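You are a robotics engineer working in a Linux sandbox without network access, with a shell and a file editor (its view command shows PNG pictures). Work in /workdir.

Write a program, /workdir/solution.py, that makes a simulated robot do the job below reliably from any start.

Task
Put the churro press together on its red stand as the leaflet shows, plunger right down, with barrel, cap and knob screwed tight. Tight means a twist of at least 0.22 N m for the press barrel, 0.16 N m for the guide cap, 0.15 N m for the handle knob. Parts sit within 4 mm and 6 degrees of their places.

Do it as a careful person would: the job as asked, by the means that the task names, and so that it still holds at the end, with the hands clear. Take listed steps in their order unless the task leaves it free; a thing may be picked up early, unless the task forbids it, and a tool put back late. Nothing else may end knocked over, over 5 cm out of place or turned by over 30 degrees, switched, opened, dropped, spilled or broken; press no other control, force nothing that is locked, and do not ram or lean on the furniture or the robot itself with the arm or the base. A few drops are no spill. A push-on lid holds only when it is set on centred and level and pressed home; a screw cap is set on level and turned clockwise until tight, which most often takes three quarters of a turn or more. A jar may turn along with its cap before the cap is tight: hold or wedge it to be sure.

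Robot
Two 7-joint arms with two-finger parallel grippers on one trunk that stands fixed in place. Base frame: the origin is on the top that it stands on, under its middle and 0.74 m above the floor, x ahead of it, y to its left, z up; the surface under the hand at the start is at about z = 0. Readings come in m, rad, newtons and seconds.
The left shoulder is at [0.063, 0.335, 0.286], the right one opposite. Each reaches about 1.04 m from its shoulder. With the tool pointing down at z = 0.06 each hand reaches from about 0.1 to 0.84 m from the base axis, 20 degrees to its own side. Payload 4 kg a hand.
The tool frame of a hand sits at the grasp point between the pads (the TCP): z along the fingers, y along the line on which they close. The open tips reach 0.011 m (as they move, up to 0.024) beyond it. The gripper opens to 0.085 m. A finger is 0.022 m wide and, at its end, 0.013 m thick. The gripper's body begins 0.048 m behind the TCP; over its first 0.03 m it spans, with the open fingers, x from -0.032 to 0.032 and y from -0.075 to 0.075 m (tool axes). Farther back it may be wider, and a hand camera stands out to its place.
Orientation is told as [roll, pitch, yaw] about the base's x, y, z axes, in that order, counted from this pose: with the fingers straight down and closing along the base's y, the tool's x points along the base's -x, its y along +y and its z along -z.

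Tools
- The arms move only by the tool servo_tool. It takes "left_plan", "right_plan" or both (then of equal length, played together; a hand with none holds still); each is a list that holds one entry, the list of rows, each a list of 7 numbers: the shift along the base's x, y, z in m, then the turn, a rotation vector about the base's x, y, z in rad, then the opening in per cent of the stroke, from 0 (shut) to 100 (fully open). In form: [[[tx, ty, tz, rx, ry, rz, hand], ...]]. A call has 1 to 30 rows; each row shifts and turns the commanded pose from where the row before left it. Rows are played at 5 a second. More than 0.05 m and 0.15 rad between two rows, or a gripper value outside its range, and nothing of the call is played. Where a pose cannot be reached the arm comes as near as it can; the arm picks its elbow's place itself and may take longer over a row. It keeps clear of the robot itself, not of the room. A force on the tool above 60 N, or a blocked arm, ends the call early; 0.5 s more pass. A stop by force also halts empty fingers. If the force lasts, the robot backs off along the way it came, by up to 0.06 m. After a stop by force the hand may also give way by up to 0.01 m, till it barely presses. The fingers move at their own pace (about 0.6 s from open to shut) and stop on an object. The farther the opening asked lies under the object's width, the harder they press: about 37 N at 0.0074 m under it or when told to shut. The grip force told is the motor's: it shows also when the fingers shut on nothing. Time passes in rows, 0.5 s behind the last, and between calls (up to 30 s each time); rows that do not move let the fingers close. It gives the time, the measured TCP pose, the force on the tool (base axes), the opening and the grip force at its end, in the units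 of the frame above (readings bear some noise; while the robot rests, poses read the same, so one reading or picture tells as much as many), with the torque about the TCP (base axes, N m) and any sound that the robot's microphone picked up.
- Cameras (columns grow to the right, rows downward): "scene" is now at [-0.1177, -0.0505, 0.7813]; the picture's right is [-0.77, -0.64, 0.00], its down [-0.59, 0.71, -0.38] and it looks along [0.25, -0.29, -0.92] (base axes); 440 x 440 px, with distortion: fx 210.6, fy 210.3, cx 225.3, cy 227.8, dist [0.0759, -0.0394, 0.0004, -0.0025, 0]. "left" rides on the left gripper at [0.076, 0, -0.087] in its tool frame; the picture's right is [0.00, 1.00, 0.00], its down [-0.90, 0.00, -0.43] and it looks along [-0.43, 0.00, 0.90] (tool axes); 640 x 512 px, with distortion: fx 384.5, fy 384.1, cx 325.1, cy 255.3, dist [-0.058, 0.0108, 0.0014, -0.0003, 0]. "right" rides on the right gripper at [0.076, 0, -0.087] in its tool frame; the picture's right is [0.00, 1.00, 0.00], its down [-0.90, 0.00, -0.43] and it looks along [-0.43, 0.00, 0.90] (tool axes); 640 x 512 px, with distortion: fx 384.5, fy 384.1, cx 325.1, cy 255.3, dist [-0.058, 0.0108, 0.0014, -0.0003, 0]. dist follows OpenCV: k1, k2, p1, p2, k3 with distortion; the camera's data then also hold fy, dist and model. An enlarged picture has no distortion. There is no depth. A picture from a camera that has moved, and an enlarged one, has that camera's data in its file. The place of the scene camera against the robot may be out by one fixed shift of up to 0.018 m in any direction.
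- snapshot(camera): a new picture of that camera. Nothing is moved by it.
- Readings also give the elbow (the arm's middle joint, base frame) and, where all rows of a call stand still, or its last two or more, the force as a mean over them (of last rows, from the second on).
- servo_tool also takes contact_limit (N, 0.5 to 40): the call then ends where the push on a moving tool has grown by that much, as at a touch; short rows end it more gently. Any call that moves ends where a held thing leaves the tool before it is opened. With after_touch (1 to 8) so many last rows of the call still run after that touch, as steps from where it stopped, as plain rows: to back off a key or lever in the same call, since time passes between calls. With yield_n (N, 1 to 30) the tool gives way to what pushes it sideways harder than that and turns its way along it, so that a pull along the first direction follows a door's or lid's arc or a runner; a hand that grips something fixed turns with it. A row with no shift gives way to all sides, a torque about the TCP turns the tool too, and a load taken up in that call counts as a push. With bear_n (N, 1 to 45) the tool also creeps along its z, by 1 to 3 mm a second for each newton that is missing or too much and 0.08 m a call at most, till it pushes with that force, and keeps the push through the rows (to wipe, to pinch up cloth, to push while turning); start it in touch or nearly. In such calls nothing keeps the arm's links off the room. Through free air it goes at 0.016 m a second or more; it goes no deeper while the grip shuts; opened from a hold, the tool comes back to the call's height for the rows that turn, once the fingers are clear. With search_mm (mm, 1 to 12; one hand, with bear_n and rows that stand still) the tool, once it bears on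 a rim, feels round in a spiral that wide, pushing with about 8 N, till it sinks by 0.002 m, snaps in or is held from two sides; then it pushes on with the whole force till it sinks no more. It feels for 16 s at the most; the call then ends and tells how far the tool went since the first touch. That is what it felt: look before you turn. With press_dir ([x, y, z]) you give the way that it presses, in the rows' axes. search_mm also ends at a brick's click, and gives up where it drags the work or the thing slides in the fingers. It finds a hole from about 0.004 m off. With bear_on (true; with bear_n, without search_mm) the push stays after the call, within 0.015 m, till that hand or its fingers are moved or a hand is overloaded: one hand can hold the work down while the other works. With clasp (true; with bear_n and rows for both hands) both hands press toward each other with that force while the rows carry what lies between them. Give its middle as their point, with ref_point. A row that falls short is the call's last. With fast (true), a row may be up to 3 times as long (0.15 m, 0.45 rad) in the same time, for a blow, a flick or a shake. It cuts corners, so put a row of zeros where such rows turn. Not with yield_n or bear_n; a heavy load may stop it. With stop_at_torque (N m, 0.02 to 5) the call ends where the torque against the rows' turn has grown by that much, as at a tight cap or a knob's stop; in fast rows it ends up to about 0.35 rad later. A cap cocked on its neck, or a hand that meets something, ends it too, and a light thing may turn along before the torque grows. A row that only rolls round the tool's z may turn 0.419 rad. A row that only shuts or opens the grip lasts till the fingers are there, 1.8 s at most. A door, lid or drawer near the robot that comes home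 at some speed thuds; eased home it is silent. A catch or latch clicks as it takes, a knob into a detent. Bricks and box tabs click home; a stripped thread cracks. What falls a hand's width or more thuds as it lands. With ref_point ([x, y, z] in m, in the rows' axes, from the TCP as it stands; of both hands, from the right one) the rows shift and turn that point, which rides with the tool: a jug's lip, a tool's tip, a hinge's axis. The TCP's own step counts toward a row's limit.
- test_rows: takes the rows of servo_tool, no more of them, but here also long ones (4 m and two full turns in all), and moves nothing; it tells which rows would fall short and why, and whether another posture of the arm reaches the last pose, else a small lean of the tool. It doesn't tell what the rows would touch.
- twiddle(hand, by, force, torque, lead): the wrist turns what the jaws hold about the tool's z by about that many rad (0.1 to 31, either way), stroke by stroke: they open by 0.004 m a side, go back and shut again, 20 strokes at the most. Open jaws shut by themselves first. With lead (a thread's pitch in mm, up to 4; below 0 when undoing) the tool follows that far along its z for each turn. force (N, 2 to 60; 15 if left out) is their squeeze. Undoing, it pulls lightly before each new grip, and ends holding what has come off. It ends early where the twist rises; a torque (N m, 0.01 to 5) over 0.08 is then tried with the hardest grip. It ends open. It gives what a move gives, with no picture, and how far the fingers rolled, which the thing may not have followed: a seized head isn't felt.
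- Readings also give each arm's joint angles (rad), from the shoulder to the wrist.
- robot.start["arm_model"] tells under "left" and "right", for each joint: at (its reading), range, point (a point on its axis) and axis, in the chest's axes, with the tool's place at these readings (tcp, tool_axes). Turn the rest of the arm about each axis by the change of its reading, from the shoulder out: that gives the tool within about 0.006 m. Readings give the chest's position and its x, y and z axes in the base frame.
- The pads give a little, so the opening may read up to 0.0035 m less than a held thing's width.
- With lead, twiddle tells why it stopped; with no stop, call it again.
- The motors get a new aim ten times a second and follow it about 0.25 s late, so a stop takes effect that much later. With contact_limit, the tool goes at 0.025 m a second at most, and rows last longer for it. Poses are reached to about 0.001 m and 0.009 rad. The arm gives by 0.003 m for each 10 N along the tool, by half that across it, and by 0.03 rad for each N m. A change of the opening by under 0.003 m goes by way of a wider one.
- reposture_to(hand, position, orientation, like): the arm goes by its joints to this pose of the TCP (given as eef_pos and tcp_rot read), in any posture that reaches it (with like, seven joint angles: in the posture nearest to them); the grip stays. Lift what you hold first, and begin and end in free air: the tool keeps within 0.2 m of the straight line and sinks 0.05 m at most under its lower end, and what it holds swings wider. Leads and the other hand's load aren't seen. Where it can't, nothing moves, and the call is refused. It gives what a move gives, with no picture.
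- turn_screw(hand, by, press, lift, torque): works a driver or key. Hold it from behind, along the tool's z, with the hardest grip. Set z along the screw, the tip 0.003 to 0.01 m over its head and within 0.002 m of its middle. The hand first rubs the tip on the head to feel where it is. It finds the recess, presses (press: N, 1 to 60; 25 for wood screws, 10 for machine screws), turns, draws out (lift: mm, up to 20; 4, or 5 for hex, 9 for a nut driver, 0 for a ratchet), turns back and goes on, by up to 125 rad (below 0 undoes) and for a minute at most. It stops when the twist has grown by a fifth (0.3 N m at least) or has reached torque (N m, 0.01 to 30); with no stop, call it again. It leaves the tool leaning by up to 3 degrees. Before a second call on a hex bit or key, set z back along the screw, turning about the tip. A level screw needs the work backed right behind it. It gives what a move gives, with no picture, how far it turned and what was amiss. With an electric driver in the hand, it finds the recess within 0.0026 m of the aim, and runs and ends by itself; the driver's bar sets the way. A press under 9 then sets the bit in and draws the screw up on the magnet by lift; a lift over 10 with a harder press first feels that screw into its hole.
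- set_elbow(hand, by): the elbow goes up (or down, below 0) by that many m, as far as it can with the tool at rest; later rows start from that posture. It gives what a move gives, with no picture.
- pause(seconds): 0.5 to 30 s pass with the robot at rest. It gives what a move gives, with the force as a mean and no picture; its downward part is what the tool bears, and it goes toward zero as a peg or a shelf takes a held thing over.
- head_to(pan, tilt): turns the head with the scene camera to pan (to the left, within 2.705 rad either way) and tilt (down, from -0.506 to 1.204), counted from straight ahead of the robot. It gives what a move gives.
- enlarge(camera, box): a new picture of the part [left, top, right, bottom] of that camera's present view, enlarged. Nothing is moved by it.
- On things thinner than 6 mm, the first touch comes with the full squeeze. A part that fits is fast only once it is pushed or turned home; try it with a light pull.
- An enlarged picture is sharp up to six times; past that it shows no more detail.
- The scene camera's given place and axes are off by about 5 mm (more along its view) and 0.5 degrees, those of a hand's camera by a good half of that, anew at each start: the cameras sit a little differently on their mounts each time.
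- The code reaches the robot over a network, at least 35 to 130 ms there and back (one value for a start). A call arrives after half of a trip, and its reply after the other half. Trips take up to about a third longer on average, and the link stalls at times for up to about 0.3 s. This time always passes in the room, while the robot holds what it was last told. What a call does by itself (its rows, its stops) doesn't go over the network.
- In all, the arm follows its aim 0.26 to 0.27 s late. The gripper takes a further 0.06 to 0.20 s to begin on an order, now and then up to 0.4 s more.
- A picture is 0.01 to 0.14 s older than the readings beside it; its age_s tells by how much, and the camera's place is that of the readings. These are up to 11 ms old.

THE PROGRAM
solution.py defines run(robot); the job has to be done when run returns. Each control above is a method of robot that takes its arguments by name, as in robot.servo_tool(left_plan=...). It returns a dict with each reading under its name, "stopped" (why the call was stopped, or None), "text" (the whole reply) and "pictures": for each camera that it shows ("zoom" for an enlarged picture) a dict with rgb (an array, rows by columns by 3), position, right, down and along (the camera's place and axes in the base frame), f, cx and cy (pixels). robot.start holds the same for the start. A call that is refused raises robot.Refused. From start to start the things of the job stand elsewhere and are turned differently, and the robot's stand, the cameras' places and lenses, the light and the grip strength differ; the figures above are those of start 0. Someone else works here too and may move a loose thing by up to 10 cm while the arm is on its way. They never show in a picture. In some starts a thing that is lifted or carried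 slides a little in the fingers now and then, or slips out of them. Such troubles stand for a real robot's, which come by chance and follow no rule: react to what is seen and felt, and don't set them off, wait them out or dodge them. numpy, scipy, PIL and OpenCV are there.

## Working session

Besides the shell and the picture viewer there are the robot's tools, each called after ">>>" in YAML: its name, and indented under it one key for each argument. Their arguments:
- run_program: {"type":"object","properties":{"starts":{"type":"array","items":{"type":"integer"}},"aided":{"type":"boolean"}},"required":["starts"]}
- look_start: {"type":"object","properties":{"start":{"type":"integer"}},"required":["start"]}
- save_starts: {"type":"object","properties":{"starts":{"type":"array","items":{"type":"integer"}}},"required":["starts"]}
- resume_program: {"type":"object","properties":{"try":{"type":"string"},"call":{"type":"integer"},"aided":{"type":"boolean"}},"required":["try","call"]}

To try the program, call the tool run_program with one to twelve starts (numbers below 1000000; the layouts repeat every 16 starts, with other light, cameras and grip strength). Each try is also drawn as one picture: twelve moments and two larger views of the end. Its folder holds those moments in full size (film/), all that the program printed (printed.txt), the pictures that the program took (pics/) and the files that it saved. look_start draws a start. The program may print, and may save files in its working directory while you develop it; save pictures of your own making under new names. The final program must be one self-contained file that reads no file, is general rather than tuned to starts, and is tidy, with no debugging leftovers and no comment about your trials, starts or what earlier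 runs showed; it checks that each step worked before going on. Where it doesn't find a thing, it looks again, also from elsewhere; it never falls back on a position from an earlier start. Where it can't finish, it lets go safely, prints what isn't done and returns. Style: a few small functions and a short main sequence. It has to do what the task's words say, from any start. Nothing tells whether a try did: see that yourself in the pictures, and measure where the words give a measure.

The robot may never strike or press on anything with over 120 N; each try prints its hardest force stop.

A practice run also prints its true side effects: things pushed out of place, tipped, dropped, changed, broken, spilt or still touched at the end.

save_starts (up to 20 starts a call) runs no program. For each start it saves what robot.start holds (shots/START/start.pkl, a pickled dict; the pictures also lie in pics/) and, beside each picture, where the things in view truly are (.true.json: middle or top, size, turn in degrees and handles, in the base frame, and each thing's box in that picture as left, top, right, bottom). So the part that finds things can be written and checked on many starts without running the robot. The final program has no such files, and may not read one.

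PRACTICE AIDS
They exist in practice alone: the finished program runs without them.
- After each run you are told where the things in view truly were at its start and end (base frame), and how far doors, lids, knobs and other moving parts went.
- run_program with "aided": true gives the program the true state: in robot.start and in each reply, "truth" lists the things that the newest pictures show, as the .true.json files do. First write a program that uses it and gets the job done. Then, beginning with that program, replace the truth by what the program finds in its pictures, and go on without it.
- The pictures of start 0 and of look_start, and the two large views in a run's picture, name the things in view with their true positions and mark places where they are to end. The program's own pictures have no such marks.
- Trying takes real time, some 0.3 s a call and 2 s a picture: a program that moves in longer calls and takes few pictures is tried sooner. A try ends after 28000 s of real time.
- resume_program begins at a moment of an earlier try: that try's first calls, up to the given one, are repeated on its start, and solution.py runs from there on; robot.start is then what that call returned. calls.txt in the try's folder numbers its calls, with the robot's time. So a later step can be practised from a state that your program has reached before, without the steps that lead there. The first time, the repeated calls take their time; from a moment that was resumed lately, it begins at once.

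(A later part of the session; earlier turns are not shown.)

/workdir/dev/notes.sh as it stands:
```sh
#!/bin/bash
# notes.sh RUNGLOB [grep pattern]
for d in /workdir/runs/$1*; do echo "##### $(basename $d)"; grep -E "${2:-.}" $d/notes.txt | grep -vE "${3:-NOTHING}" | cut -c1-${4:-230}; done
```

View /workdir/runs/027_start139/film.png

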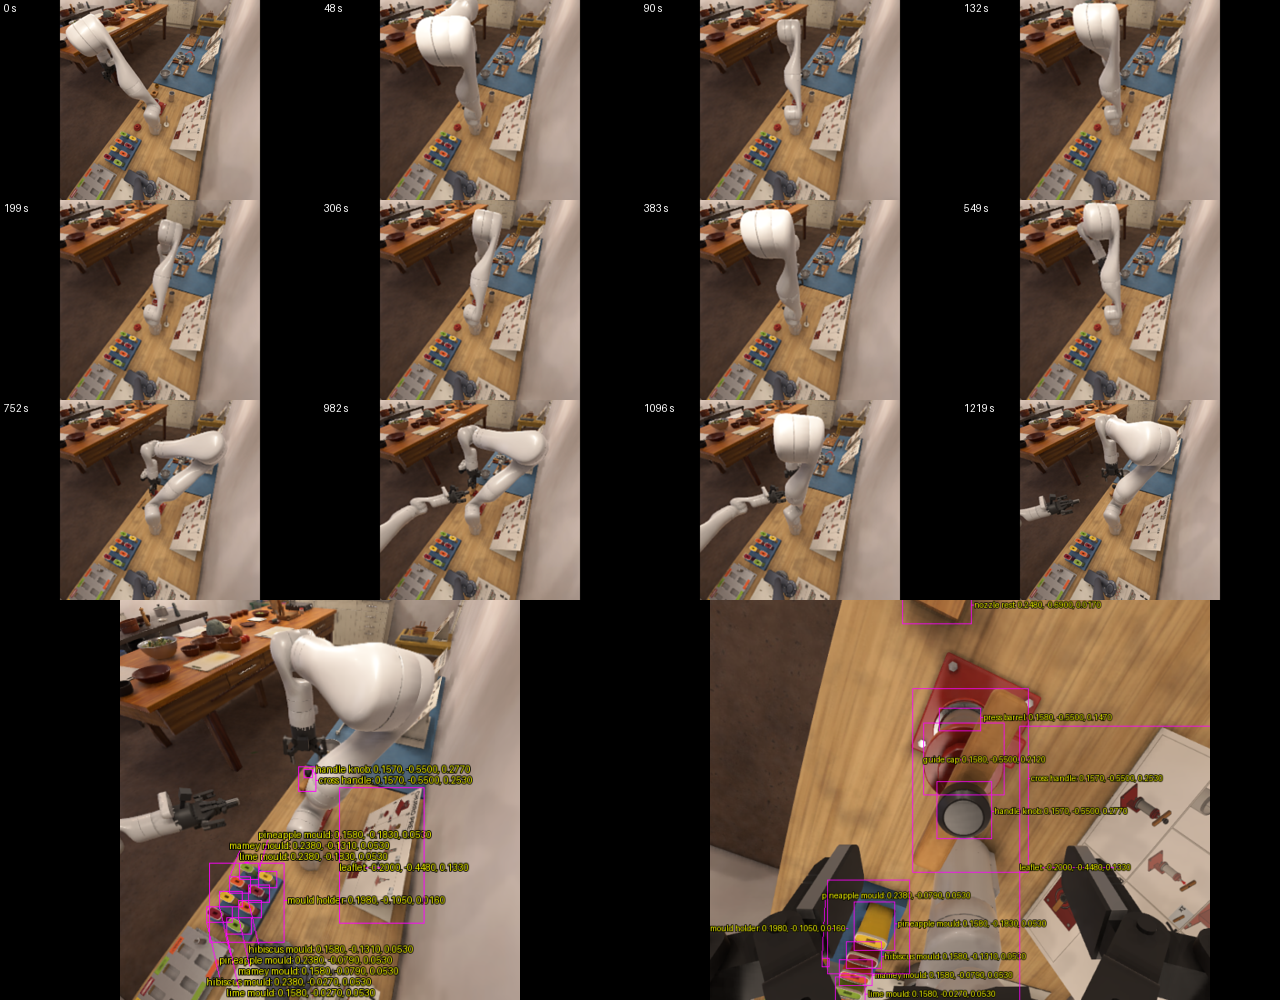

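>>> run_program:
  starts: [148,149,150,151,152,153,154,155,156,157,158,159]
  aided: false

```text
start 148: the program ran to its end; ended at 895 s after 400 calls; force stops 0; side effects: none; picture: runs/028_start148/film.png
truly, at the start (base frame, m): star nozzle middle [0.139, -0.703, 0.025], turned -50.0 degrees; plunger middle [0.024, -0.439, 0.083], turned -18.0 degrees; cross handle middle [0.285, -0.548, 0.01], turned -91.0 degrees; press barrel middle [0.036, -0.735, 0.058], turned 175.0 degrees; guide cap middle [0.234, -0.375, 0.015], turned 93.0 degrees; handle knob middle [0.108, -0.408, 0.015], turned 144.0 degrees; hibiscus mould middle [0.238, -0.027, 0.053], turned 90.0 degrees; pineapple mould middle [0.238, -0.079, 0.053], turned 90.0 degrees; mamey mould middle [0.238, -0.131, 0.053], turned 90.0 degrees; nozzle rest middle [0.248, -0.69, 0.017], turned 90.0 degrees; lime mould middle [0.238, -0.183, 0.053], turned 90.0 degrees; leaflet middle [-0.182, -0.487, 0.133], turned 100.0 degrees; lime mould middle [0.158, -0.027, 0.053], turned 90.0 degrees; mamey mould middle [0.158, -0.079, 0.053], turned 90.0 degrees; hibiscus mould middle [0.158, -0.131, 0.053], turned 90.0 degrees; mould holder middle [0.198, -0.105, 0.016], turned 90.0 degrees
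truly, at the end (base frame, m): cross handle middle [0.157, -0.55, 0.253], turned -91.0 degrees; press barrel middle [0.158, -0.55, 0.147], turned 7.0 degrees; guide cap middle [0.158, -0.55, 0.212], turned -136.0 degrees; handle knob middle [0.157, -0.55, 0.277], turned -96.0 degrees; lime mould middle [0.238, -0.183, 0.053], turned 90.0 degrees; mamey mould middle [0.238, -0.131, 0.053], turned 90.0 degrees; pineapple mould middle [0.158, -0.183, 0.053], turned 90.0 degrees; hibiscus mould middle [0.158, -0.131, 0.053], turned 90.0 degrees; pineapple mould middle [0.238, -0.079, 0.053], turned 90.0 degrees; nozzle rest middle [0.248, -0.69, 0.017], turned 90.0 degrees; mamey mould middle [0.158, -0.079, 0.053], turned 90.0 degrees; mould holder middle [0.198, -0.105, 0.016], turned 90.0 degrees; hibiscus mould middle [0.238, -0.027, 0.053], turned 90.0 degrees; lime mould middle [0.158, -0.027, 0.053], turned 90.0 degrees; leaflet middle [-0.182, -0.487, 0.133], turned 100.0 degrees

start 149: the program ran to its end; ended at 893 s after 400 calls; force stops 0; side effects: none; picture: runs/028_start149/film.png
truly, at the start (base frame, m): star nozzle middle [0.223, -0.779, 0.025], turned 51.0 degrees; plunger middle [-0.015, -0.563, 0.083], turned -65.0 degrees; cross handle middle [0.266, -0.446, 0.01], turned -108.0 degrees; press barrel middle [0.0, -0.719, 0.058], turned -93.0 degrees; guide cap middle [0.274, -0.298, 0.015], turned -58.0 degrees; pineapple mould middle [0.238, -0.079, 0.053], turned 90.0 degrees; hibiscus mould middle [0.238, -0.027, 0.053], turned 90.0 degrees; mamey mould middle [0.238, -0.131, 0.053], turned 90.0 degrees; lime mould middle [0.238, -0.183, 0.053], turned 90.0 degrees; mamey mould middle [0.158, -0.079, 0.053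], turned 90.0 degrees; lime mould middle [0.158, -0.027, 0.053], turned 90.0 degrees; nozzle rest middle [0.248, -0.69, 0.017], turned 90.0 degrees; hibiscus mould middle [0.158, -0.131, 0.053], turned 90.0 degrees; mould holder middle [0.198, -0.105, 0.016], turned 90.0 degrees; pineapple mould middle [0.158, -0.183, 0.053], turned 90.0 degrees
truly, at the end (base frame, m): cross handle middle [0.157, -0.55, 0.253], turned 89.0 degrees; press barrel middle [0.158, -0.55, 0.148], turned 110.0 degrees; guide cap middle [0.158, -0.55, 0.212], turned 43.0 degrees; handle knob middle [0.157, -0.55, 0.277], turned 160.0 degrees; lime mould middle [0.238, -0.183, 0.053], turned 90.0 degrees; mamey mould middle [0.238, -0.131, 0.053], turned 90.0 degrees; pineapple mould middle [0.158, -0.183, 0.053], turned 90.0 degrees; hibiscus mould middle [0.158, -0.131, 0.053], turned 90.0 degrees; pineapple mould middle [0.238, -0.079, 0.053], turned 90.0 degrees; nozzle rest middle [0.248, -0.69, 0.017], turned 90.0 degrees; mamey mould middle [0.158, -0.079, 0.053], turned 90.0 degrees; mould holder middle [0.198, -0.105, 0.016], turned 90.0 degrees; hibiscus mould middle [0.238, -0.027, 0.053], turned 90.0 degrees; lime mould middle [0.158, -0.027, 0.053], turned 90.0 degrees; leaflet middle [-0.206, -0.601, 0.133], turned 93.0 degrees

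start 150: the program ran to its end; ended at 999 s after 466 calls; force stops 0; side effects: none; picture: runs/028_start150/film.png
truly, at the start (base frame, m): star nozzle middle [0.281, -0.48, 0.026], turned -32.0 degrees; plunger middle [0.078, -0.151, 0.083], turned 73.0 degrees; cross handle middle [0.354, -0.405, 0.01], turned -85.0 degrees; guide cap middle [0.321, -0.199, 0.015], turned 157.0 degrees; handle knob middle [0.223, -0.16, 0.015], turned 178.0 degrees; nozzle rest middle [0.279, -0.427, 0.017], turned 107.0 degrees; lime mould middle [0.288, 0.067, 0.053], turned 90.0 degrees; hopper middle [0.293, -0.74, 0.048], turned 90.0 degrees; mamey mould middle [0.288, 0.119, 0.053], turned 90.0 degrees; pineapple mould middle [0.288, 0.171, 0.053], turned 90.0 degrees; pineapple mould middle [0.208, 0.067, 0.053], turned 90.0 degrees; hibiscus mould middle [0.288, 0.223, 0.053], turned 90.0 degrees; hibiscus mould middle [0.208, 0.119, 0.053], turned 90.0 degrees
truly, at the end (base frame, m): plunger middle [0.207, -0.3, 0.189], turned -98.0 degrees; cross handle middle [0.207, -0.3, 0.253], turned -91.0 degrees; press barrel middle [0.208, -0.3, 0.147], turned 56.0 degrees; guide cap middle [0.208, -0.3, 0.212], turned -24.0 degrees; handle knob middle [0.207, -0.3, 0.277], turned -74.0 degrees; lime mould middle [0.288, 0.067, 0.053], turned 90.0 degrees; mamey mould middle [0.288, 0.119, 0.053], turned 90.0 degrees; pineapple mould middle [0.208, 0.067, 0.053], turned 90.0 degrees; hibiscus mould middle [0.208, 0.119, 0.053], turned 90.0 degrees; pineapple mould middle [0.288, 0.171, 0.053], turned 90.0 degrees; nozzle rest middle [0.279, -0.427, 0.017], turned 107.0 degrees; mamey mould middle [0.208, 0.171, 0.053], turned 90.0 degrees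; mould holder middle [0.248, 0.145, 0.016], turned 90.0 degrees; hibiscus mould middle [0.288, 0.223, 0.053], turned 90.0 degrees; lime mould middle [0.208, 0.223, 0.053], turned 90.0 degrees
cap: a move was stopped: stopped in row 6 (right hand): the held thing

start 151: the program ran to its end; ended at 1012 s after 495 calls; force stops 0; side effects: none; picture: runs/028_start151/film.png
truly, at the start (base frame, m): star nozzle middle [0.179, -0.159, 0.025], turned 98.0 degrees; plunger middle [0.064, -0.225, 0.083], turned -61.0 degrees; cross handle middle [0.313, -0.236, 0.01], turned 79.0 degrees; press barrel middle [0.181, -0.391, 0.058], turned 90.0 degrees; guide cap middle [0.3, -0.107, 0.015], turned 140.0 degrees; handle knob middle [0.091, -0.149, 0.015], turned -157.0 degrees; hopper middle [0.293, -0.69, 0.048], turned 90.0 degrees; nozzle rest middle [0.298, -0.39, 0.017], turned 90.0 degrees; lime mould middle [0.288, 0.117, 0.053], turned 90.0 degrees; mamey mould middle [0.288, 0.169, 0.053], turned 90.0 degrees; pineapple mould middle [0.208, 0.117, 0.053], turned 90.0 degrees; pineapple mould middle [0.288, 0.221, 0.053], turned 90.0 degrees; hibiscus mould middle [0.208, 0.169, 0.053], turned 90.0 degrees; hibiscus mould middle [0.288, 0.273, 0.053], turned 90.0 degrees
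truly, at the end (base frame, m): plunger middle [0.208, -0.25, 0.189], turned 82.0 degrees; cross handle middle [0.208, -0.25, 0.253], turned -92.0 degrees; press barrel middle [0.208, -0.25, 0.147], turned -41.0 degrees; guide cap middle [0.208, -0.25, 0.212], turned -50.0 degrees; handle knob middle [0.208, -0.25, 0.277], turned -46.0 degrees; lime mould middle [0.288, 0.117, 0.053], turned 90.0 degrees; mamey mould middle [0.288, 0.169, 0.053], turned 90.0 degrees; pineapple mould middle [0.208, 0.117, 0.053], turned 90.0 degrees; hibiscus mould middle [0.208, 0.169, 0.053], turned 90.0 degrees; pineapple mould middle [0.288, 0.221, 0.053], turned 90.0 degrees; nozzle rest middle [0.298, -0.39, 0.017], turned 90.0 degrees; mamey mould middle [0.208, 0.221, 0.053], turned 90.0 degrees; mould holder middle [0.248, 0.195, 0.016], turned 90.0 degrees; hibiscus mould middle [0.288, 0.273, 0.053], turned 90.0 degrees; lime mould middle [0.208, 0.273, 0.053], turned 90.0 degrees; leaflet middle [-0.131, -0.322, 0.133], turned 94.0 degrees
barrel: a move was stopped: stopped in row 8 (right hand): the held th
knob: the fingers are 0 mm apart, so the knob is not held properly

start 152: the program ran to its end; ended at 1106 s after 522 calls; force stops 0; side effects: none; picture: runs/028_start152/film.png
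truly, at the start (base frame, m): star nozzle middle [0.051, -0.233, 0.025], turned 135.0 degrees; plunger middle [0.116, -0.112, 0.083], turned -20.0 degrees; cross handle middle [0.344, -0.31, 0.01], turned 65.0 degrees; press barrel middle [0.188, -0.481, 0.058], turned 155.0 degrees; guide cap middle [0.298, -0.1, 0.015], turned -178.0 degrees; handle knob middle [0.217, -0.13, 0.015], turned -138.0 degrees; nozzle rest middle [0.298, -0.44, 0.017], turned 90.0 degrees; hopper middle [0.293, -0.74, 0.048], turned 90.0 degrees; lime mould middle [0.288, 0.067, 0.053], turned 90.0 degrees; mamey mould middle [0.288, 0.119, 0.053], turned 90.0 degrees; pineapple mould middle [0.288, 0.171, 0.053], turned 90.0 degrees; pineapple mould middle [0.208, 0.067, 0.053], turned 90.0 degrees; hibiscus mould middle [0.208, 0.119, 0.053], turned 90.0 degrees; hibiscus mould middle [0.288, 0.223, 0.053], turned 90.0 degrees
truly, at the end (base frame, m): plunger middle [0.207, -0.3, 0.189], turned 172.0 degrees; cross handle middle [0.207, -0.3, 0.253], turned -92.0 degrees; press barrel middle [0.208, -0.3, 0.148], turned 34.0 degrees; guide cap middle [0.208, -0.3, 0.212], turned -30.0 degrees; handle knob middle [0.207, -0.3, 0.277], turned -35.0 degrees; lime mould middle [0.288, 0.067, 0.053], turned 90.0 degrees; mamey mould middle [0.288, 0.119, 0.053], turned 90.0 degrees; pineapple mould middle [0.208, 0.067, 0.053], turned 90.0 degrees; hibiscus mould middle [0.208, 0.119, 0.053], turned 90.0 degrees; pineapple mould middle [0.288, 0.171, 0.053], turned 90.0 degrees; mamey mould middle [0.208, 0.171, 0.053], turned 90.0 degrees; nozzle rest middle [0.298, -0.44, 0.017], turned 90.0 degrees; mould holder middle [0.248, 0.145, 0.016], turned 90.0 degrees; hibiscus mould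 middle [0.288, 0.223, 0.053], turned 90.0 degrees; lime mould middle [0.208, 0.223, 0.053], turned 90.0 degrees; leaflet middle [-0.139, -0.338, 0.133], turned 101.0 degrees
barrel: a move was stopped: stopped in row 6 (right hand): the held th
cap: a move was stopped: stopped in row 11 (right hand): the held thin

start 153: the program ran to its end; ended at 1307 s after 576 calls; force stops 0; side effects: none; picture: runs/028_start153/film.png
truly, at the start (base frame, m): star nozzle middle [0.098, -0.636, 0.025], turned 85.0 degrees; plunger middle [0.167, -0.326, 0.083], turned -69.0 degrees; cross handle middle [0.288, -0.61, 0.01], turned 13.0 degrees; press barrel middle [0.12, -0.734, 0.058], turned 157.0 degrees; guide cap middle [0.283, -0.448, 0.015], turned -38.0 degrees; handle knob middle [0.124, -0.396, 0.015], turned -101.0 degrees; nozzle rest middle [0.248, -0.69, 0.017], turned 90.0 degrees; leaflet middle [-0.143, -0.468, 0.133], turned 102.0 degrees; pineapple mould middle [0.238, -0.079, 0.053], turned 90.0 degrees; hibiscus mould middle [0.238, -0.027, 0.053], turned 90.0 degrees; mamey mould middle [0.238, -0.131, 0.053], turned 90.0 degrees; lime mould middle [0.238, -0.183, 0.053], turned 90.0 degrees; mamey mould middle [0.158, -0.079, 0.053], turned 90.0 degrees; lime mould middle [0.158, -0.027, 0.053], turned 90.0 degrees; hibiscus mould middle [0.158, -0.131, 0.053], turned 90.0 degrees
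truly, at the end (base frame, m): star nozzle middle [0.158, -0.55, 0.082], turned 101.0 degrees; plunger middle [0.142, -0.263, 0.014], turned 123.0 degrees; cross handle middle [0.288, -0.61, 0.01], turned 13.0 degrees; press barrel middle [0.158, -0.55, 0.147], turned -20.0 degrees; guide cap middle [0.283, -0.448, 0.015], turned -38.0 degrees; handle knob middle [0.124, -0.396, 0.015], turned -101.0 degrees; pineapple mould middle [0.158, -0.183, 0.053], turned 90.0 degrees; lime mould middle [0.238, -0.183, 0.053], turned 90.0 degrees; hibiscus mould middle [0.158, -0.131, 0.053], turned 90.0 degrees; mamey mould middle [0.238, -0.131, 0.053], turned 90.0 degrees; mamey mould middle [0.158, -0.079, 0.053], turned 90.0 degrees; pineapple mould middle [0.238, -0.079, 0.053], turned 90.0 degrees; mould holder middle [0.198, -0.105, 0.016], turned 90.0 degrees; lime mould middle [0.158, -0.027, 0.053], turned 90.0 degrees; hibiscus mould middle [0.238, -0.027, 0.053], turned 90.0 degrees; leaflet middle [-0.143, -0.468, 0.133], turned 102.0 degrees
nozzle: a move was stopped: stopped in row 6 (right hand): the held th
nozzle: a move was stopped: stopped in row 23 (right hand): the held t
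plunger: a move was stopped: stopped in row 13 (right hand): the held 
plunger: the plunger is no longer where it was seen
plunger: the plunger is no longer where it was seen
plunger: the plunger is no longer where it was seen
plunger: the plunger is no longer where it was seen
plunger: the plunger is no longer where it was seen
plunger: the plunger is no longer where it was seen
plunger: the plunger is no longer where it was seen
not done: plunger, cap, handle, knob (the plunger could not be put in)

start 154: the program ran to its end; ended at 922 s after 393 calls; force stops 0; side effects: none; picture: runs/028_start154/film.png
truly, at the start (base frame, m): star nozzle middle [0.338, -0.323, 0.025], turned -159.0 degrees; plunger middle [0.052, -0.217, 0.083], turned -37.0 degrees; cross handle middle [0.277, -0.035, 0.01], turned 9.0 degrees; guide cap middle [0.338, -0.18, 0.015], turned 46.0 degrees; handle knob middle [0.236, -0.103, 0.015], turned 86.0 degrees; lime mould middle [0.288, 0.067, 0.053], turned 90.0 degrees; mamey mould middle [0.288, 0.119, 0.053], turned 90.0 degrees; nozzle rest middle [0.298, -0.44, 0.017], turned 90.0 degrees; pineapple mould middle [0.288, 0.171, 0.053], turned 90.0 degrees; pineapple mould middle [0.208, 0.067, 0.053], turned 90.0 degrees; hibiscus mould middle [0.288, 0.223, 0.053], turned 90.0 degrees; hopper middle [0.293, -0.74, 0.048], turned 90.0 degrees; hibiscus mould middle [0.208, 0.119, 0.053], turned 90.0 degrees; mould holder middle [0.248, 0.145, 0.016], turned 90.0 degrees; mamey mould middle [0.208, 0.171, 0.053], turned 90.0 degrees
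truly, at the end (base frame, m): plunger middle [0.207, -0.3, 0.189], turned 83.0 degrees; cross handle middle [0.207, -0.3, 0.253], turned -91.0 degrees; press barrel middle [0.208, -0.3, 0.147], turned 13.0 degrees; guide cap middle [0.208, -0.3, 0.212], turned -149.0 degrees; handle knob middle [0.207, -0.3, 0.277], turned -173.0 degrees; lime mould middle [0.288, 0.067, 0.053], turned 90.0 degrees; mamey mould middle [0.288, 0.119, 0.053], turned 90.0 degrees; pineapple mould middle [0.208, 0.067, 0.053], turned 90.0 degrees; hibiscus mould middle [0.208, 0.119, 0.053], turned 90.0 degrees; pineapple mould middle [0.288, 0.171, 0.053], turned 90.0 degrees; nozzle rest middle [0.298, -0.44, 0.017], turned 90.0 degrees; mamey mould middle [0.208, 0.171, 0.053], turned 90.0 degrees; mould holder middle [0.248, 0.145, 0.016], turned 90.0 degrees; hibiscus mould middle [0.288, 0.223, 0.053], turned 90.0 degrees; lime mould middle [0.208, 0.223, 0.053], turned 90.0 degrees; leaflet middle [-0.132, -0.357, 0.133], turned 85.0 degrees

start 155: the program ran to its end; ended at 921 s after 407 calls; force stops 0; side effects: none; picture: runs/028_start155/film.png
truly, at the start (base frame, m): star nozzle middle [0.267, -0.798, 0.025], turned 87.0 degrees; plunger middle [-0.01, -0.41, 0.083], turned 52.0 degrees; cross handle middle [0.313, -0.532, 0.01], turned 85.0 degrees; press barrel middle [0.049, -0.689, 0.058], turned 35.0 degrees; guide cap middle [0.21, -0.289, 0.015], turned -166.0 degrees; handle knob middle [0.257, -0.479, 0.015], turned 27.0 degrees; hibiscus mould middle [0.238, -0.027, 0.053], turned 90.0 degrees; pineapple mould middle [0.238, -0.079, 0.053], turned 90.0 degrees; mamey mould middle [0.238, -0.131, 0.053], turned 90.0 degrees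; lime mould middle [0.238, -0.183, 0.053], turned 90.0 degrees; mould holder middle [0.198, -0.105, 0.016], turned 90.0 degrees; lime mould middle [0.158, -0.027, 0.053], turned 90.0 degrees; mamey mould middle [0.158, -0.079, 0.053], turned 90.0 degrees
truly, at the end (base frame, m): cross handle middle [0.157, -0.55, 0.253], turned 89.0 degrees; press barrel middle [0.158, -0.55, 0.147], turned -133.0 degrees; guide cap middle [0.158, -0.55, 0.212], turned -19.0 degrees; handle knob middle [0.157, -0.55, 0.277], turned 139.0 degrees; lime mould middle [0.238, -0.183, 0.053], turned 90.0 degrees; mamey mould middle [0.238, -0.131, 0.053], turned 90.0 degrees; pineapple mould middle [0.158, -0.183, 0.053], turned 90.0 degrees; hibiscus mould middle [0.158, -0.131, 0.053], turned 90.0 degrees; pineapple mould middle [0.238, -0.079, 0.053], turned 90.0 degrees; nozzle rest middle [0.248, -0.69, 0.017], turned 90.0 degrees; mamey mould middle [0.158, -0.079, 0.053], turned 90.0 degrees; mould holder middle [0.198, -0.105, 0.016], turned 90.0 degrees; hibiscus mould middle [0.238, -0.027, 0.053], turned 90.0 degrees; lime mould middle [0.158, -0.027, 0.053], turned 90.0 degrees; leaflet middle [-0.201, -0.448, 0.133], turned 90.0 degrees

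start 156: the program ran to its end; ended at 1049 s after 456 calls; force stops 0; side effects: none; picture: runs/028_start156/film.png
truly, at the start (base frame, m): star nozzle middle [0.149, -0.723, 0.025], turned 166.0 degrees; plunger middle [0.008, -0.508, 0.083], turned 168.0 degrees; cross handle middle [0.331, -0.574, 0.01], turned -103.0 degrees; press barrel middle [0.026, -0.653, 0.058], turned -148.0 degrees; guide cap middle [0.266, -0.357, 0.015], turned 43.0 degrees; hibiscus mould middle [0.238, -0.027, 0.053], turned 90.0 degrees; pineapple mould middle [0.238, -0.079, 0.053], turned 90.0 degrees; nozzle rest middle [0.248, -0.69, 0.017], turned 90.0 degrees; mamey mould middle [0.238, -0.131, 0.053], turned 90.0 degrees; lime mould middle [0.238, -0.183, 0.053], turned 90.0 degrees; lime mould middle [0.158, -0.027, 0.053], turned 90.0 degrees; mamey mould middle [0.158, -0.079, 0.053], turned 90.0 degrees
truly, at the end (base frame, m): plunger middle [0.084, -0.597, 0.019], turned -131.0 degrees; cross handle middle [0.331, -0.574, 0.01], turned -103.0 degrees; press barrel middle [0.158, -0.55, 0.147], turned 45.0 degrees; guide cap middle [0.266, -0.357, 0.015], turned 43.0 degrees; handle knob middle [0.185, -0.414, 0.015], turned 152.0 degrees; leaflet middle [-0.2, -0.527, 0.133], turned 98.0 degrees; nozzle rest middle [0.248, -0.69, 0.017], turned 90.0 degrees
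plunger: a move was stopped: stopped in row 1 (right hand): the held t
plunger: there is no room to grip the plunger
plunger: there is no room to grip the plunger
plunger: there is no room to grip the plunger
plunger: there is no room to grip the plunger
plunger: there is no room to grip the plunger
plunger: there is no room to grip the plunger
plunger: there is no room to grip the plunger
not done: plunger, cap, handle, knob (the plunger could not be put in)

start 157: the program ran to its end; ended at 903 s after 429 calls; force stops 0; side effects: none; picture: runs/028_start157/film.png
truly, at the start (base frame, m): star nozzle middle [0.247, -0.804, 0.025], turned -58.0 degrees; plunger middle [0.046, -0.426, 0.083], turned -45.0 degrees; cross handle middle [0.262, -0.301, 0.01], turned 56.0 degrees; press barrel middle [0.045, -0.668, 0.058], turned 68.0 degrees; guide cap middle [0.284, -0.578, 0.015], turned 99.0 degrees; handle knob middle [0.229, -0.412, 0.015], turned 58.0 degrees; nozzle rest middle [0.248, -0.69, 0.017], turned 90.0 degrees; hopper middle [0.243, -0.99, 0.048], turned 90.0 degrees; pineapple mould middle [0.238, -0.079, 0.053], turned 90.0 degrees; hibiscus mould middle [0.238, -0.027, 0.053], turned 90.0 degrees; mamey mould middle [0.238, -0.131, 0.053], turned 90.0 degrees; leaflet middle [-0.138, -0.531, 0.133], turned 100.0 degrees; lime mould middle [0.238, -0.183, 0.053], turned 90.0 degrees; mamey mould middle [0.158, -0.079, 0.053], turned 90.0 degrees; lime mould middle [0.158, -0.027, 0.053], turned 90.0 degrees; hibiscus mould middle [0.158, -0.131, 0.053], turned 90.0 degrees
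truly, at the end (base frame, m): cross handle middle [0.158, -0.55, 0.253], turned -90.0 degrees; press barrel middle [0.158, -0.55, 0.148], turned -66.0 degrees; guide cap middle [0.158, -0.55, 0.212], turned -96.0 degrees; handle knob middle [0.158, -0.55, 0.277], turned -179.0 degrees; lime mould middle [0.238, -0.183, 0.053], turned 90.0 degrees; mamey mould middle [0.238, -0.131, 0.053], turned 90.0 degrees; pineapple mould middle [0.158, -0.183, 0.053], turned 90.0 degrees; hibiscus mould middle [0.158, -0.131, 0.053], turned 90.0 degrees; pineapple mould middle [0.238, -0.079, 0.053], turned 90.0 degrees; mamey mould middle [0.158, -0.079, 0.053], turned 90.0 degrees; mould holder middle [0.198, -0.105, 0.016], turned 90.0 degrees; nozzle rest middle [0.248, -0.69, 0.017], turned 90.0 degrees; hibiscus mould middle [0.238, -0.027, 0.053], turned 90.0 degrees; leaflet middle [-0.138, -0.531, 0.133], turned 100.0 degrees; lime mould middle [0.158, -0.027, 0.053], turned 90.0 degrees
nozzle: the fingers are 0 mm apart, so the nozzle is not held properly

start 158: the program ran to its end; ended at 1092 s after 537 calls; force stops 0; side effects: none; picture: runs/028_start158/film.png
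truly, at the start (base frame, m): star nozzle middle [0.069, -0.229, 0.025], turned 107.0 degrees; plunger middle [0.083, -0.099, 0.083], turned 18.0 degrees; cross handle middle [0.354, -0.312, 0.01], turned 106.0 degrees; guide cap middle [0.306, -0.178, 0.015], turned -85.0 degrees; handle knob middle [0.218, -0.144, 0.015], turned -166.0 degrees; nozzle rest middle [0.298, -0.44, 0.017], turned 90.0 degrees; hopper middle [0.293, -0.74, 0.048], turned 90.0 degrees; lime mould middle [0.288, 0.067, 0.053], turned 90.0 degrees; mamey mould middle [0.288, 0.119, 0.053], turned 90.0 degrees; pineapple mould middle [0.288, 0.171, 0.053], turned 90.0 degrees; hibiscus mould middle [0.288, 0.223, 0.053], turned 90.0 degrees; pineapple mould middle [0.208, 0.067, 0.053], turned 90.0 degrees; hibiscus mould middle [0.208, 0.119, 0.053], turned 90.0 degrees
truly, at the end (base frame, m): plunger middle [0.208, -0.3, 0.189], turned 171.0 degrees; cross handle middle [0.208, -0.3, 0.253], turned 88.0 degrees; press barrel middle [0.208, -0.3, 0.147], turned 14.0 degrees; guide cap middle [0.208, -0.3, 0.212], turned 73.0 degrees; handle knob middle [0.208, -0.3, 0.277], turned -44.0 degrees; lime mould middle [0.288, 0.067, 0.053], turned 90.0 degrees; mamey mould middle [0.288, 0.119, 0.053], turned 90.0 degrees; pineapple mould middle [0.208, 0.067, 0.053], turned 90.0 degrees; hibiscus mould middle [0.208, 0.119, 0.053], turned 90.0 degrees; pineapple mould middle [0.288, 0.171, 0.053], turned 90.0 degrees; nozzle rest middle [0.298, -0.44, 0.017], turned 90.0 degrees; mamey mould middle [0.208, 0.171, 0.053], turned 90.0 degrees; mould holder middle [0.248, 0.145, 0.016], turned 90.0 degrees; hibiscus mould middle [0.288, 0.223, 0.053], turned 90.0 degrees; lime mould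 middle [0.208, 0.223, 0.053], turned 90.0 degrees
cap: a move was stopped: stopped in row 1 (right hand): the held thing
handle: a move was stopped: stopped in row 6 (right hand): the held th

start 159: the program ran to its end; ended at 999 s after 455 calls; force stops 0; side effects: none; picture: runs/028_start159/film.png
truly, at the start (base frame, m): star nozzle middle [0.316, -0.53, 0.025], turned -118.0 degrees; plunger middle [0.066, -0.13, 0.083], turned -135.0 degrees; cross handle middle [0.296, -0.085, 0.01], turned -7.0 degrees; press barrel middle [0.2, -0.458, 0.058], turned -110.0 degrees; guide cap middle [0.335, -0.16, 0.015], turned -1.0 degrees; handle knob middle [0.259, -0.147, 0.015], turned -38.0 degrees; nozzle rest middle [0.298, -0.44, 0.017], turned 90.0 degrees; hopper middle [0.293, -0.74, 0.048], turned 90.0 degrees; lime mould middle [0.288, 0.067, 0.053], turned 90.0 degrees; mamey mould middle [0.288, 0.119, 0.053], turned 90.0 degrees; pineapple mould middle [0.208, 0.067, 0.053], turned 90.0 degrees; pineapple mould middle [0.288, 0.171, 0.053], turned 90.0 degrees; hibiscus mould middle [0.208, 0.119, 0.053], turned 90.0 degrees
truly, at the end (base frame, m): plunger middle [0.208, -0.299, 0.189], turned -8.0 degrees; cross handle middle [0.208, -0.3, 0.253], turned -92.0 degrees; press barrel middle [0.208, -0.3, 0.147], turned 111.0 degrees; guide cap middle [0.208, -0.3, 0.212], turned 155.0 degrees; handle knob middle [0.208, -0.3, 0.277], turned 82.0 degrees; lime mould middle [0.288, 0.067, 0.053], turned 90.0 degrees; mamey mould middle [0.288, 0.119, 0.053], turned 90.0 degrees; pineapple mould middle [0.208, 0.067, 0.053], turned 90.0 degrees; hibiscus mould middle [0.208, 0.119, 0.053], turned 90.0 degrees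; pineapple mould middle [0.288, 0.171, 0.053], turned 90.0 degrees; nozzle rest middle [0.298, -0.44, 0.017], turned 90.0 degrees; mamey mould middle [0.208, 0.171, 0.053], turned 90.0 degrees; mould holder middle [0.248, 0.145, 0.016], turned 90.0 degrees; hibiscus mould middle [0.288, 0.223, 0.053], turned 90.0 degrees; lime mould middle [0.208, 0.223, 0.053], turned 90.0 degrees; leaflet middle [-0.154, -0.368, 0.133], turned 89.0 degrees
knob: a move was stopped: stopped in row 6 (right hand): the held thin
```

```bash
cd /workdir; show(){ echo "#### $1"; awk -v a=$2 -v b=$3 '$1>=a && $1<=b' runs/028_start$1/notes.txt | cut -c1-230; }; grep -n "grasp plunger" runs/028_start15{3,6}/notes.txt | head -3; dev/notes.sh 028_start153 'plunger' NOTHING 200 | head -32;  dev/notes.sh 028_start156 'plunger|left the' NOTHING 200 | head -24
```

```text
runs/028_start153/notes.txt:95: 293    0.0 == grasp plunger [ 166.6 -325.6    0. ] ax [0. 0.] yaw 0 slant 22 lean 22 turn 0 room 39 50
runs/028_start153/notes.txt:109: 346    0.0 no direct grasp plunger
runs/028_start153/notes.txt:118: 384    0.0 no direct grasp plunger
##### 028_start153
  31   59.5 find plunger 0.62 ('[ 166.5 -325.8    0. ] ax [0. 0.] yaw 0', 0)
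  31   59.5 find plunger 0.62 ('[ 166.5 -325.8    0. ] ax [0. 0.] yaw 0', 0)
  31   59.5 find plunger 0.62 ('[ 166.6 -325.8    0.5] ax [-0.1  0. ] yaw 0', 0)
  31   59.5 stand [ 157.5 -549.6    0. ] ax [0. 0.] yaw 0 mount [ 1.1  0.7 -1.2] found ['nozzle', 'barrel', 'plunger', 'cap', 'handle', 'knob', 'rest'] cpu 25
 293    0.0 == grasp plunger [ 166.6 -325.6    0. ] ax [0. 0.] yaw 0 slant 22 lean 22 turn 0 room 39 50
 296    0.0 close plunger 0.59 [0.6] moved [-0.  -0.2] [ 166.6 -325.8    0. ] ax [0. 0.] yaw 0 None
 300  604.5 grabbed plunger 0.012
 303    0.0 hold plunger moved [-0.5 -0.7  0.9] [-0.   0.3  0.1] sup [[0.55], [0.41]] w 0.012 [ 166.5 -325.6   -0.7] ax [-0.3  0.1] yaw 0 None
 306  614.0 PRINT plunger: a move was stopped: stopped in row 13 (right hand): the held thing left the tool; the commanded pose is now the measured one
 316    0.0 placed plunger False [0.0]  None
 337    0.0 find plunger 0.5 ('[ 185.4 -330.5   24.5] ax [-30.6  47.9] yaw -147', 97)
 337    0.0 find plunger 0.49 ('[ 185.8 -330.6   25.1] ax [-31.6  47.4] yaw -146', 96)
 346    0.0 find plunger 0.4 ('[ 185.5 -331.    24.5] ax [-30.8  47.8] yaw -147', 97)
 346    0.0 find plunger 0.41 ('[ 185.5 -331.    24.7] ax [-31.   47.6] yaw -147', 98)
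 346    0.0 search plunger [ 185.5 -331.    24.5] ax [-30.8  47.8] yaw -147 tilt 97 mid [ 141. -262.   14.] None
 346    0.0 no direct grasp plunger
 346    0.0 == turn plunger from tilt 97 slant 35 to [  15.9 -760.7   24.5] ax [48.7 29.4] yaw 121 tilt 97 end slant 35 cpu 132
 351    0.0 PRINT plunger: the plunger is no longer where it was seen
 375    0.0 find plunger 0.5 ('[ 185.2 -330.6   24.5] ax [-30.7  47.9] yaw -147', 97)
 375    0.0 find plunger 0.49 ('[ 185.6 -330.8   25.3] ax [-31.8  47.3] yaw -146', 96)
 384    0.0 find plunger 0.39 ('[ 185.2 -330.7   24.5] ax [-30.8  47.8] yaw -147', 97)
 384    0.0 find plunger 0.41 ('[ 184.6 -330.3   23.5] ax [-30.9  47.6] yaw -147', 98)
 384    0.0 search plunger [ 185.2 -330.7   24.5] ax [-30.8  47.8] yaw -147 tilt 97 mid [ 141. -261.   14.] None
 384    0.0 no direct grasp plunger
 384    0.0 == turn plunger from tilt 97 slant 35 to [  15.9 -760.7   24.5] ax [48.7 29.4] yaw 121 tilt 97 end slant 35 cpu 167
 389    0.0 PRINT plunger: the plunger is no longer where it was seen
 414    0.0 find plunger 0.5 ('[ 185.3 -330.7   24.5] ax [-30.7  47.9] yaw -147', 97)
 414    0.0 find plunger 0.5 ('[ 185.6 -330.7   25.1] ax [-31.6  47.4] yaw -146', 96)
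 423    0.0 find plunger 0.41 ('[ 185.3 -331.    24.5] ax [-30.8  47.8] yaw -147', 97)
 423    0.0 find plunger 0.41 ('[ 185.4 -331.    24.9] ax [-30.9  47.6] yaw -147', 98)
 423    0.0 search plunger [ 185.3 -331.    24.5] ax [-30.8  47.8] yaw -147 tilt 97 mid [ 141. -262.   14.] None
##### 028_start156
  31   62.2 find plunger 0.61 ('[   8.9 -508.1    0. ] ax [0. 0.] yaw -0', 0)
  31   62.2 find plunger 0.61 ('[   8.9 -508.1    0. ] ax [0. 0.] yaw -0', 0)
  31   62.2 find plunger 0.61 ('[   8.9 -508.1    0.3] ax [ 0.1 -0. ] yaw -0', 0)
  31   62.2 stand [ 158.3 -550.1    0. ] ax [0. 0.] yaw -0 mount [ 0.9 -1.4 -4.2] found ['nozzle', 'barrel', 'plunger', 'cap', 'handle', 'knob', 'rest'] cpu 26
 145    0.0 == grasp plunger [   9. -508.    0.] ax [0. 0.] yaw -0 slant 8 lean 8 turn 60 room 41 50
 148    0.0 close plunger 0.66 [0.68] moved [-0.3  0.3] [   8.7 -507.8    0. ] ax [0. 0.] yaw -0 None
 154  304.1 grabbed plunger 0.0116
 157    0.0 hold plunger moved [-0.8 -0.5  0.3] [-0.2  0.7  0.1] sup [[0.48], [0.39]] w 0.0116 [   9.2 -508.    -0.2] ax [-0.3  0.6] yaw -0 None
 159  308.4    . servo_tool {}  [  10.  -508.9  203.8] F [0.1, -0.1, 0.1] w 0.0  ['stopped in row 1 (right hand): the held thing left the tool']
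 159  308.4 PRINT plunger: a move was stopped: stopped in row 1 (right hand): the held thing left the tool; the commanded pose is now the measured one
 170    0.0 placed plunger False [0.01]  None
 191    0.0 find plunger 0.35 ('[  31.7 -533.9   24.5] ax [ 34.9 -44.9] yaw 38', 97)
 191    0.0 find plunger 0.36 ('[  31.8 -533.9   25.3] ax [ 34.5 -45.3] yaw 37', 96)
 201    0.0 find plunger 0.33 ('[  31.9 -534.    24.5] ax [ 34.9 -44.9] yaw 38', 97)
 201    0.0 find plunger 0.33 ('[  31.9 -534.2   25.1] ax [ 34.8 -45. ] yaw 38', 97)
 201    0.0 search plunger [  31.9 -534.    24.5] ax [ 34.9 -44.9] yaw 38 tilt 97 mid [  82. -599.   14.] None
 201    0.0 no direct grasp plunger
 201    0.0 PRINT plunger: there is no room to grip the plunger
 224    0.0 find plunger 0.34 ('[  32.  -534.2   24.5] ax [ 35.  -44.8] yaw 38', 97)
 224    0.0 find plunger 0.36 ('[  31.9 -534.2   24.6] ax [ 35.5 -44.8] yaw 38', 94)
 234    0.0 find plunger 0.32 ('[  32.  -533.8   24.5] ax [ 34.8 -45. ] yaw 38', 97)
 234    0.0 find plunger 0.32 ('[  32.1 -534.1   25.3] ax [ 35.  -44.7] yaw 38', 98)
 254    0.0 find plunger 0.37 ('[  30.4 -534.7   24.5] ax [ 38.8 -41.6] yaw 43', 97)
```

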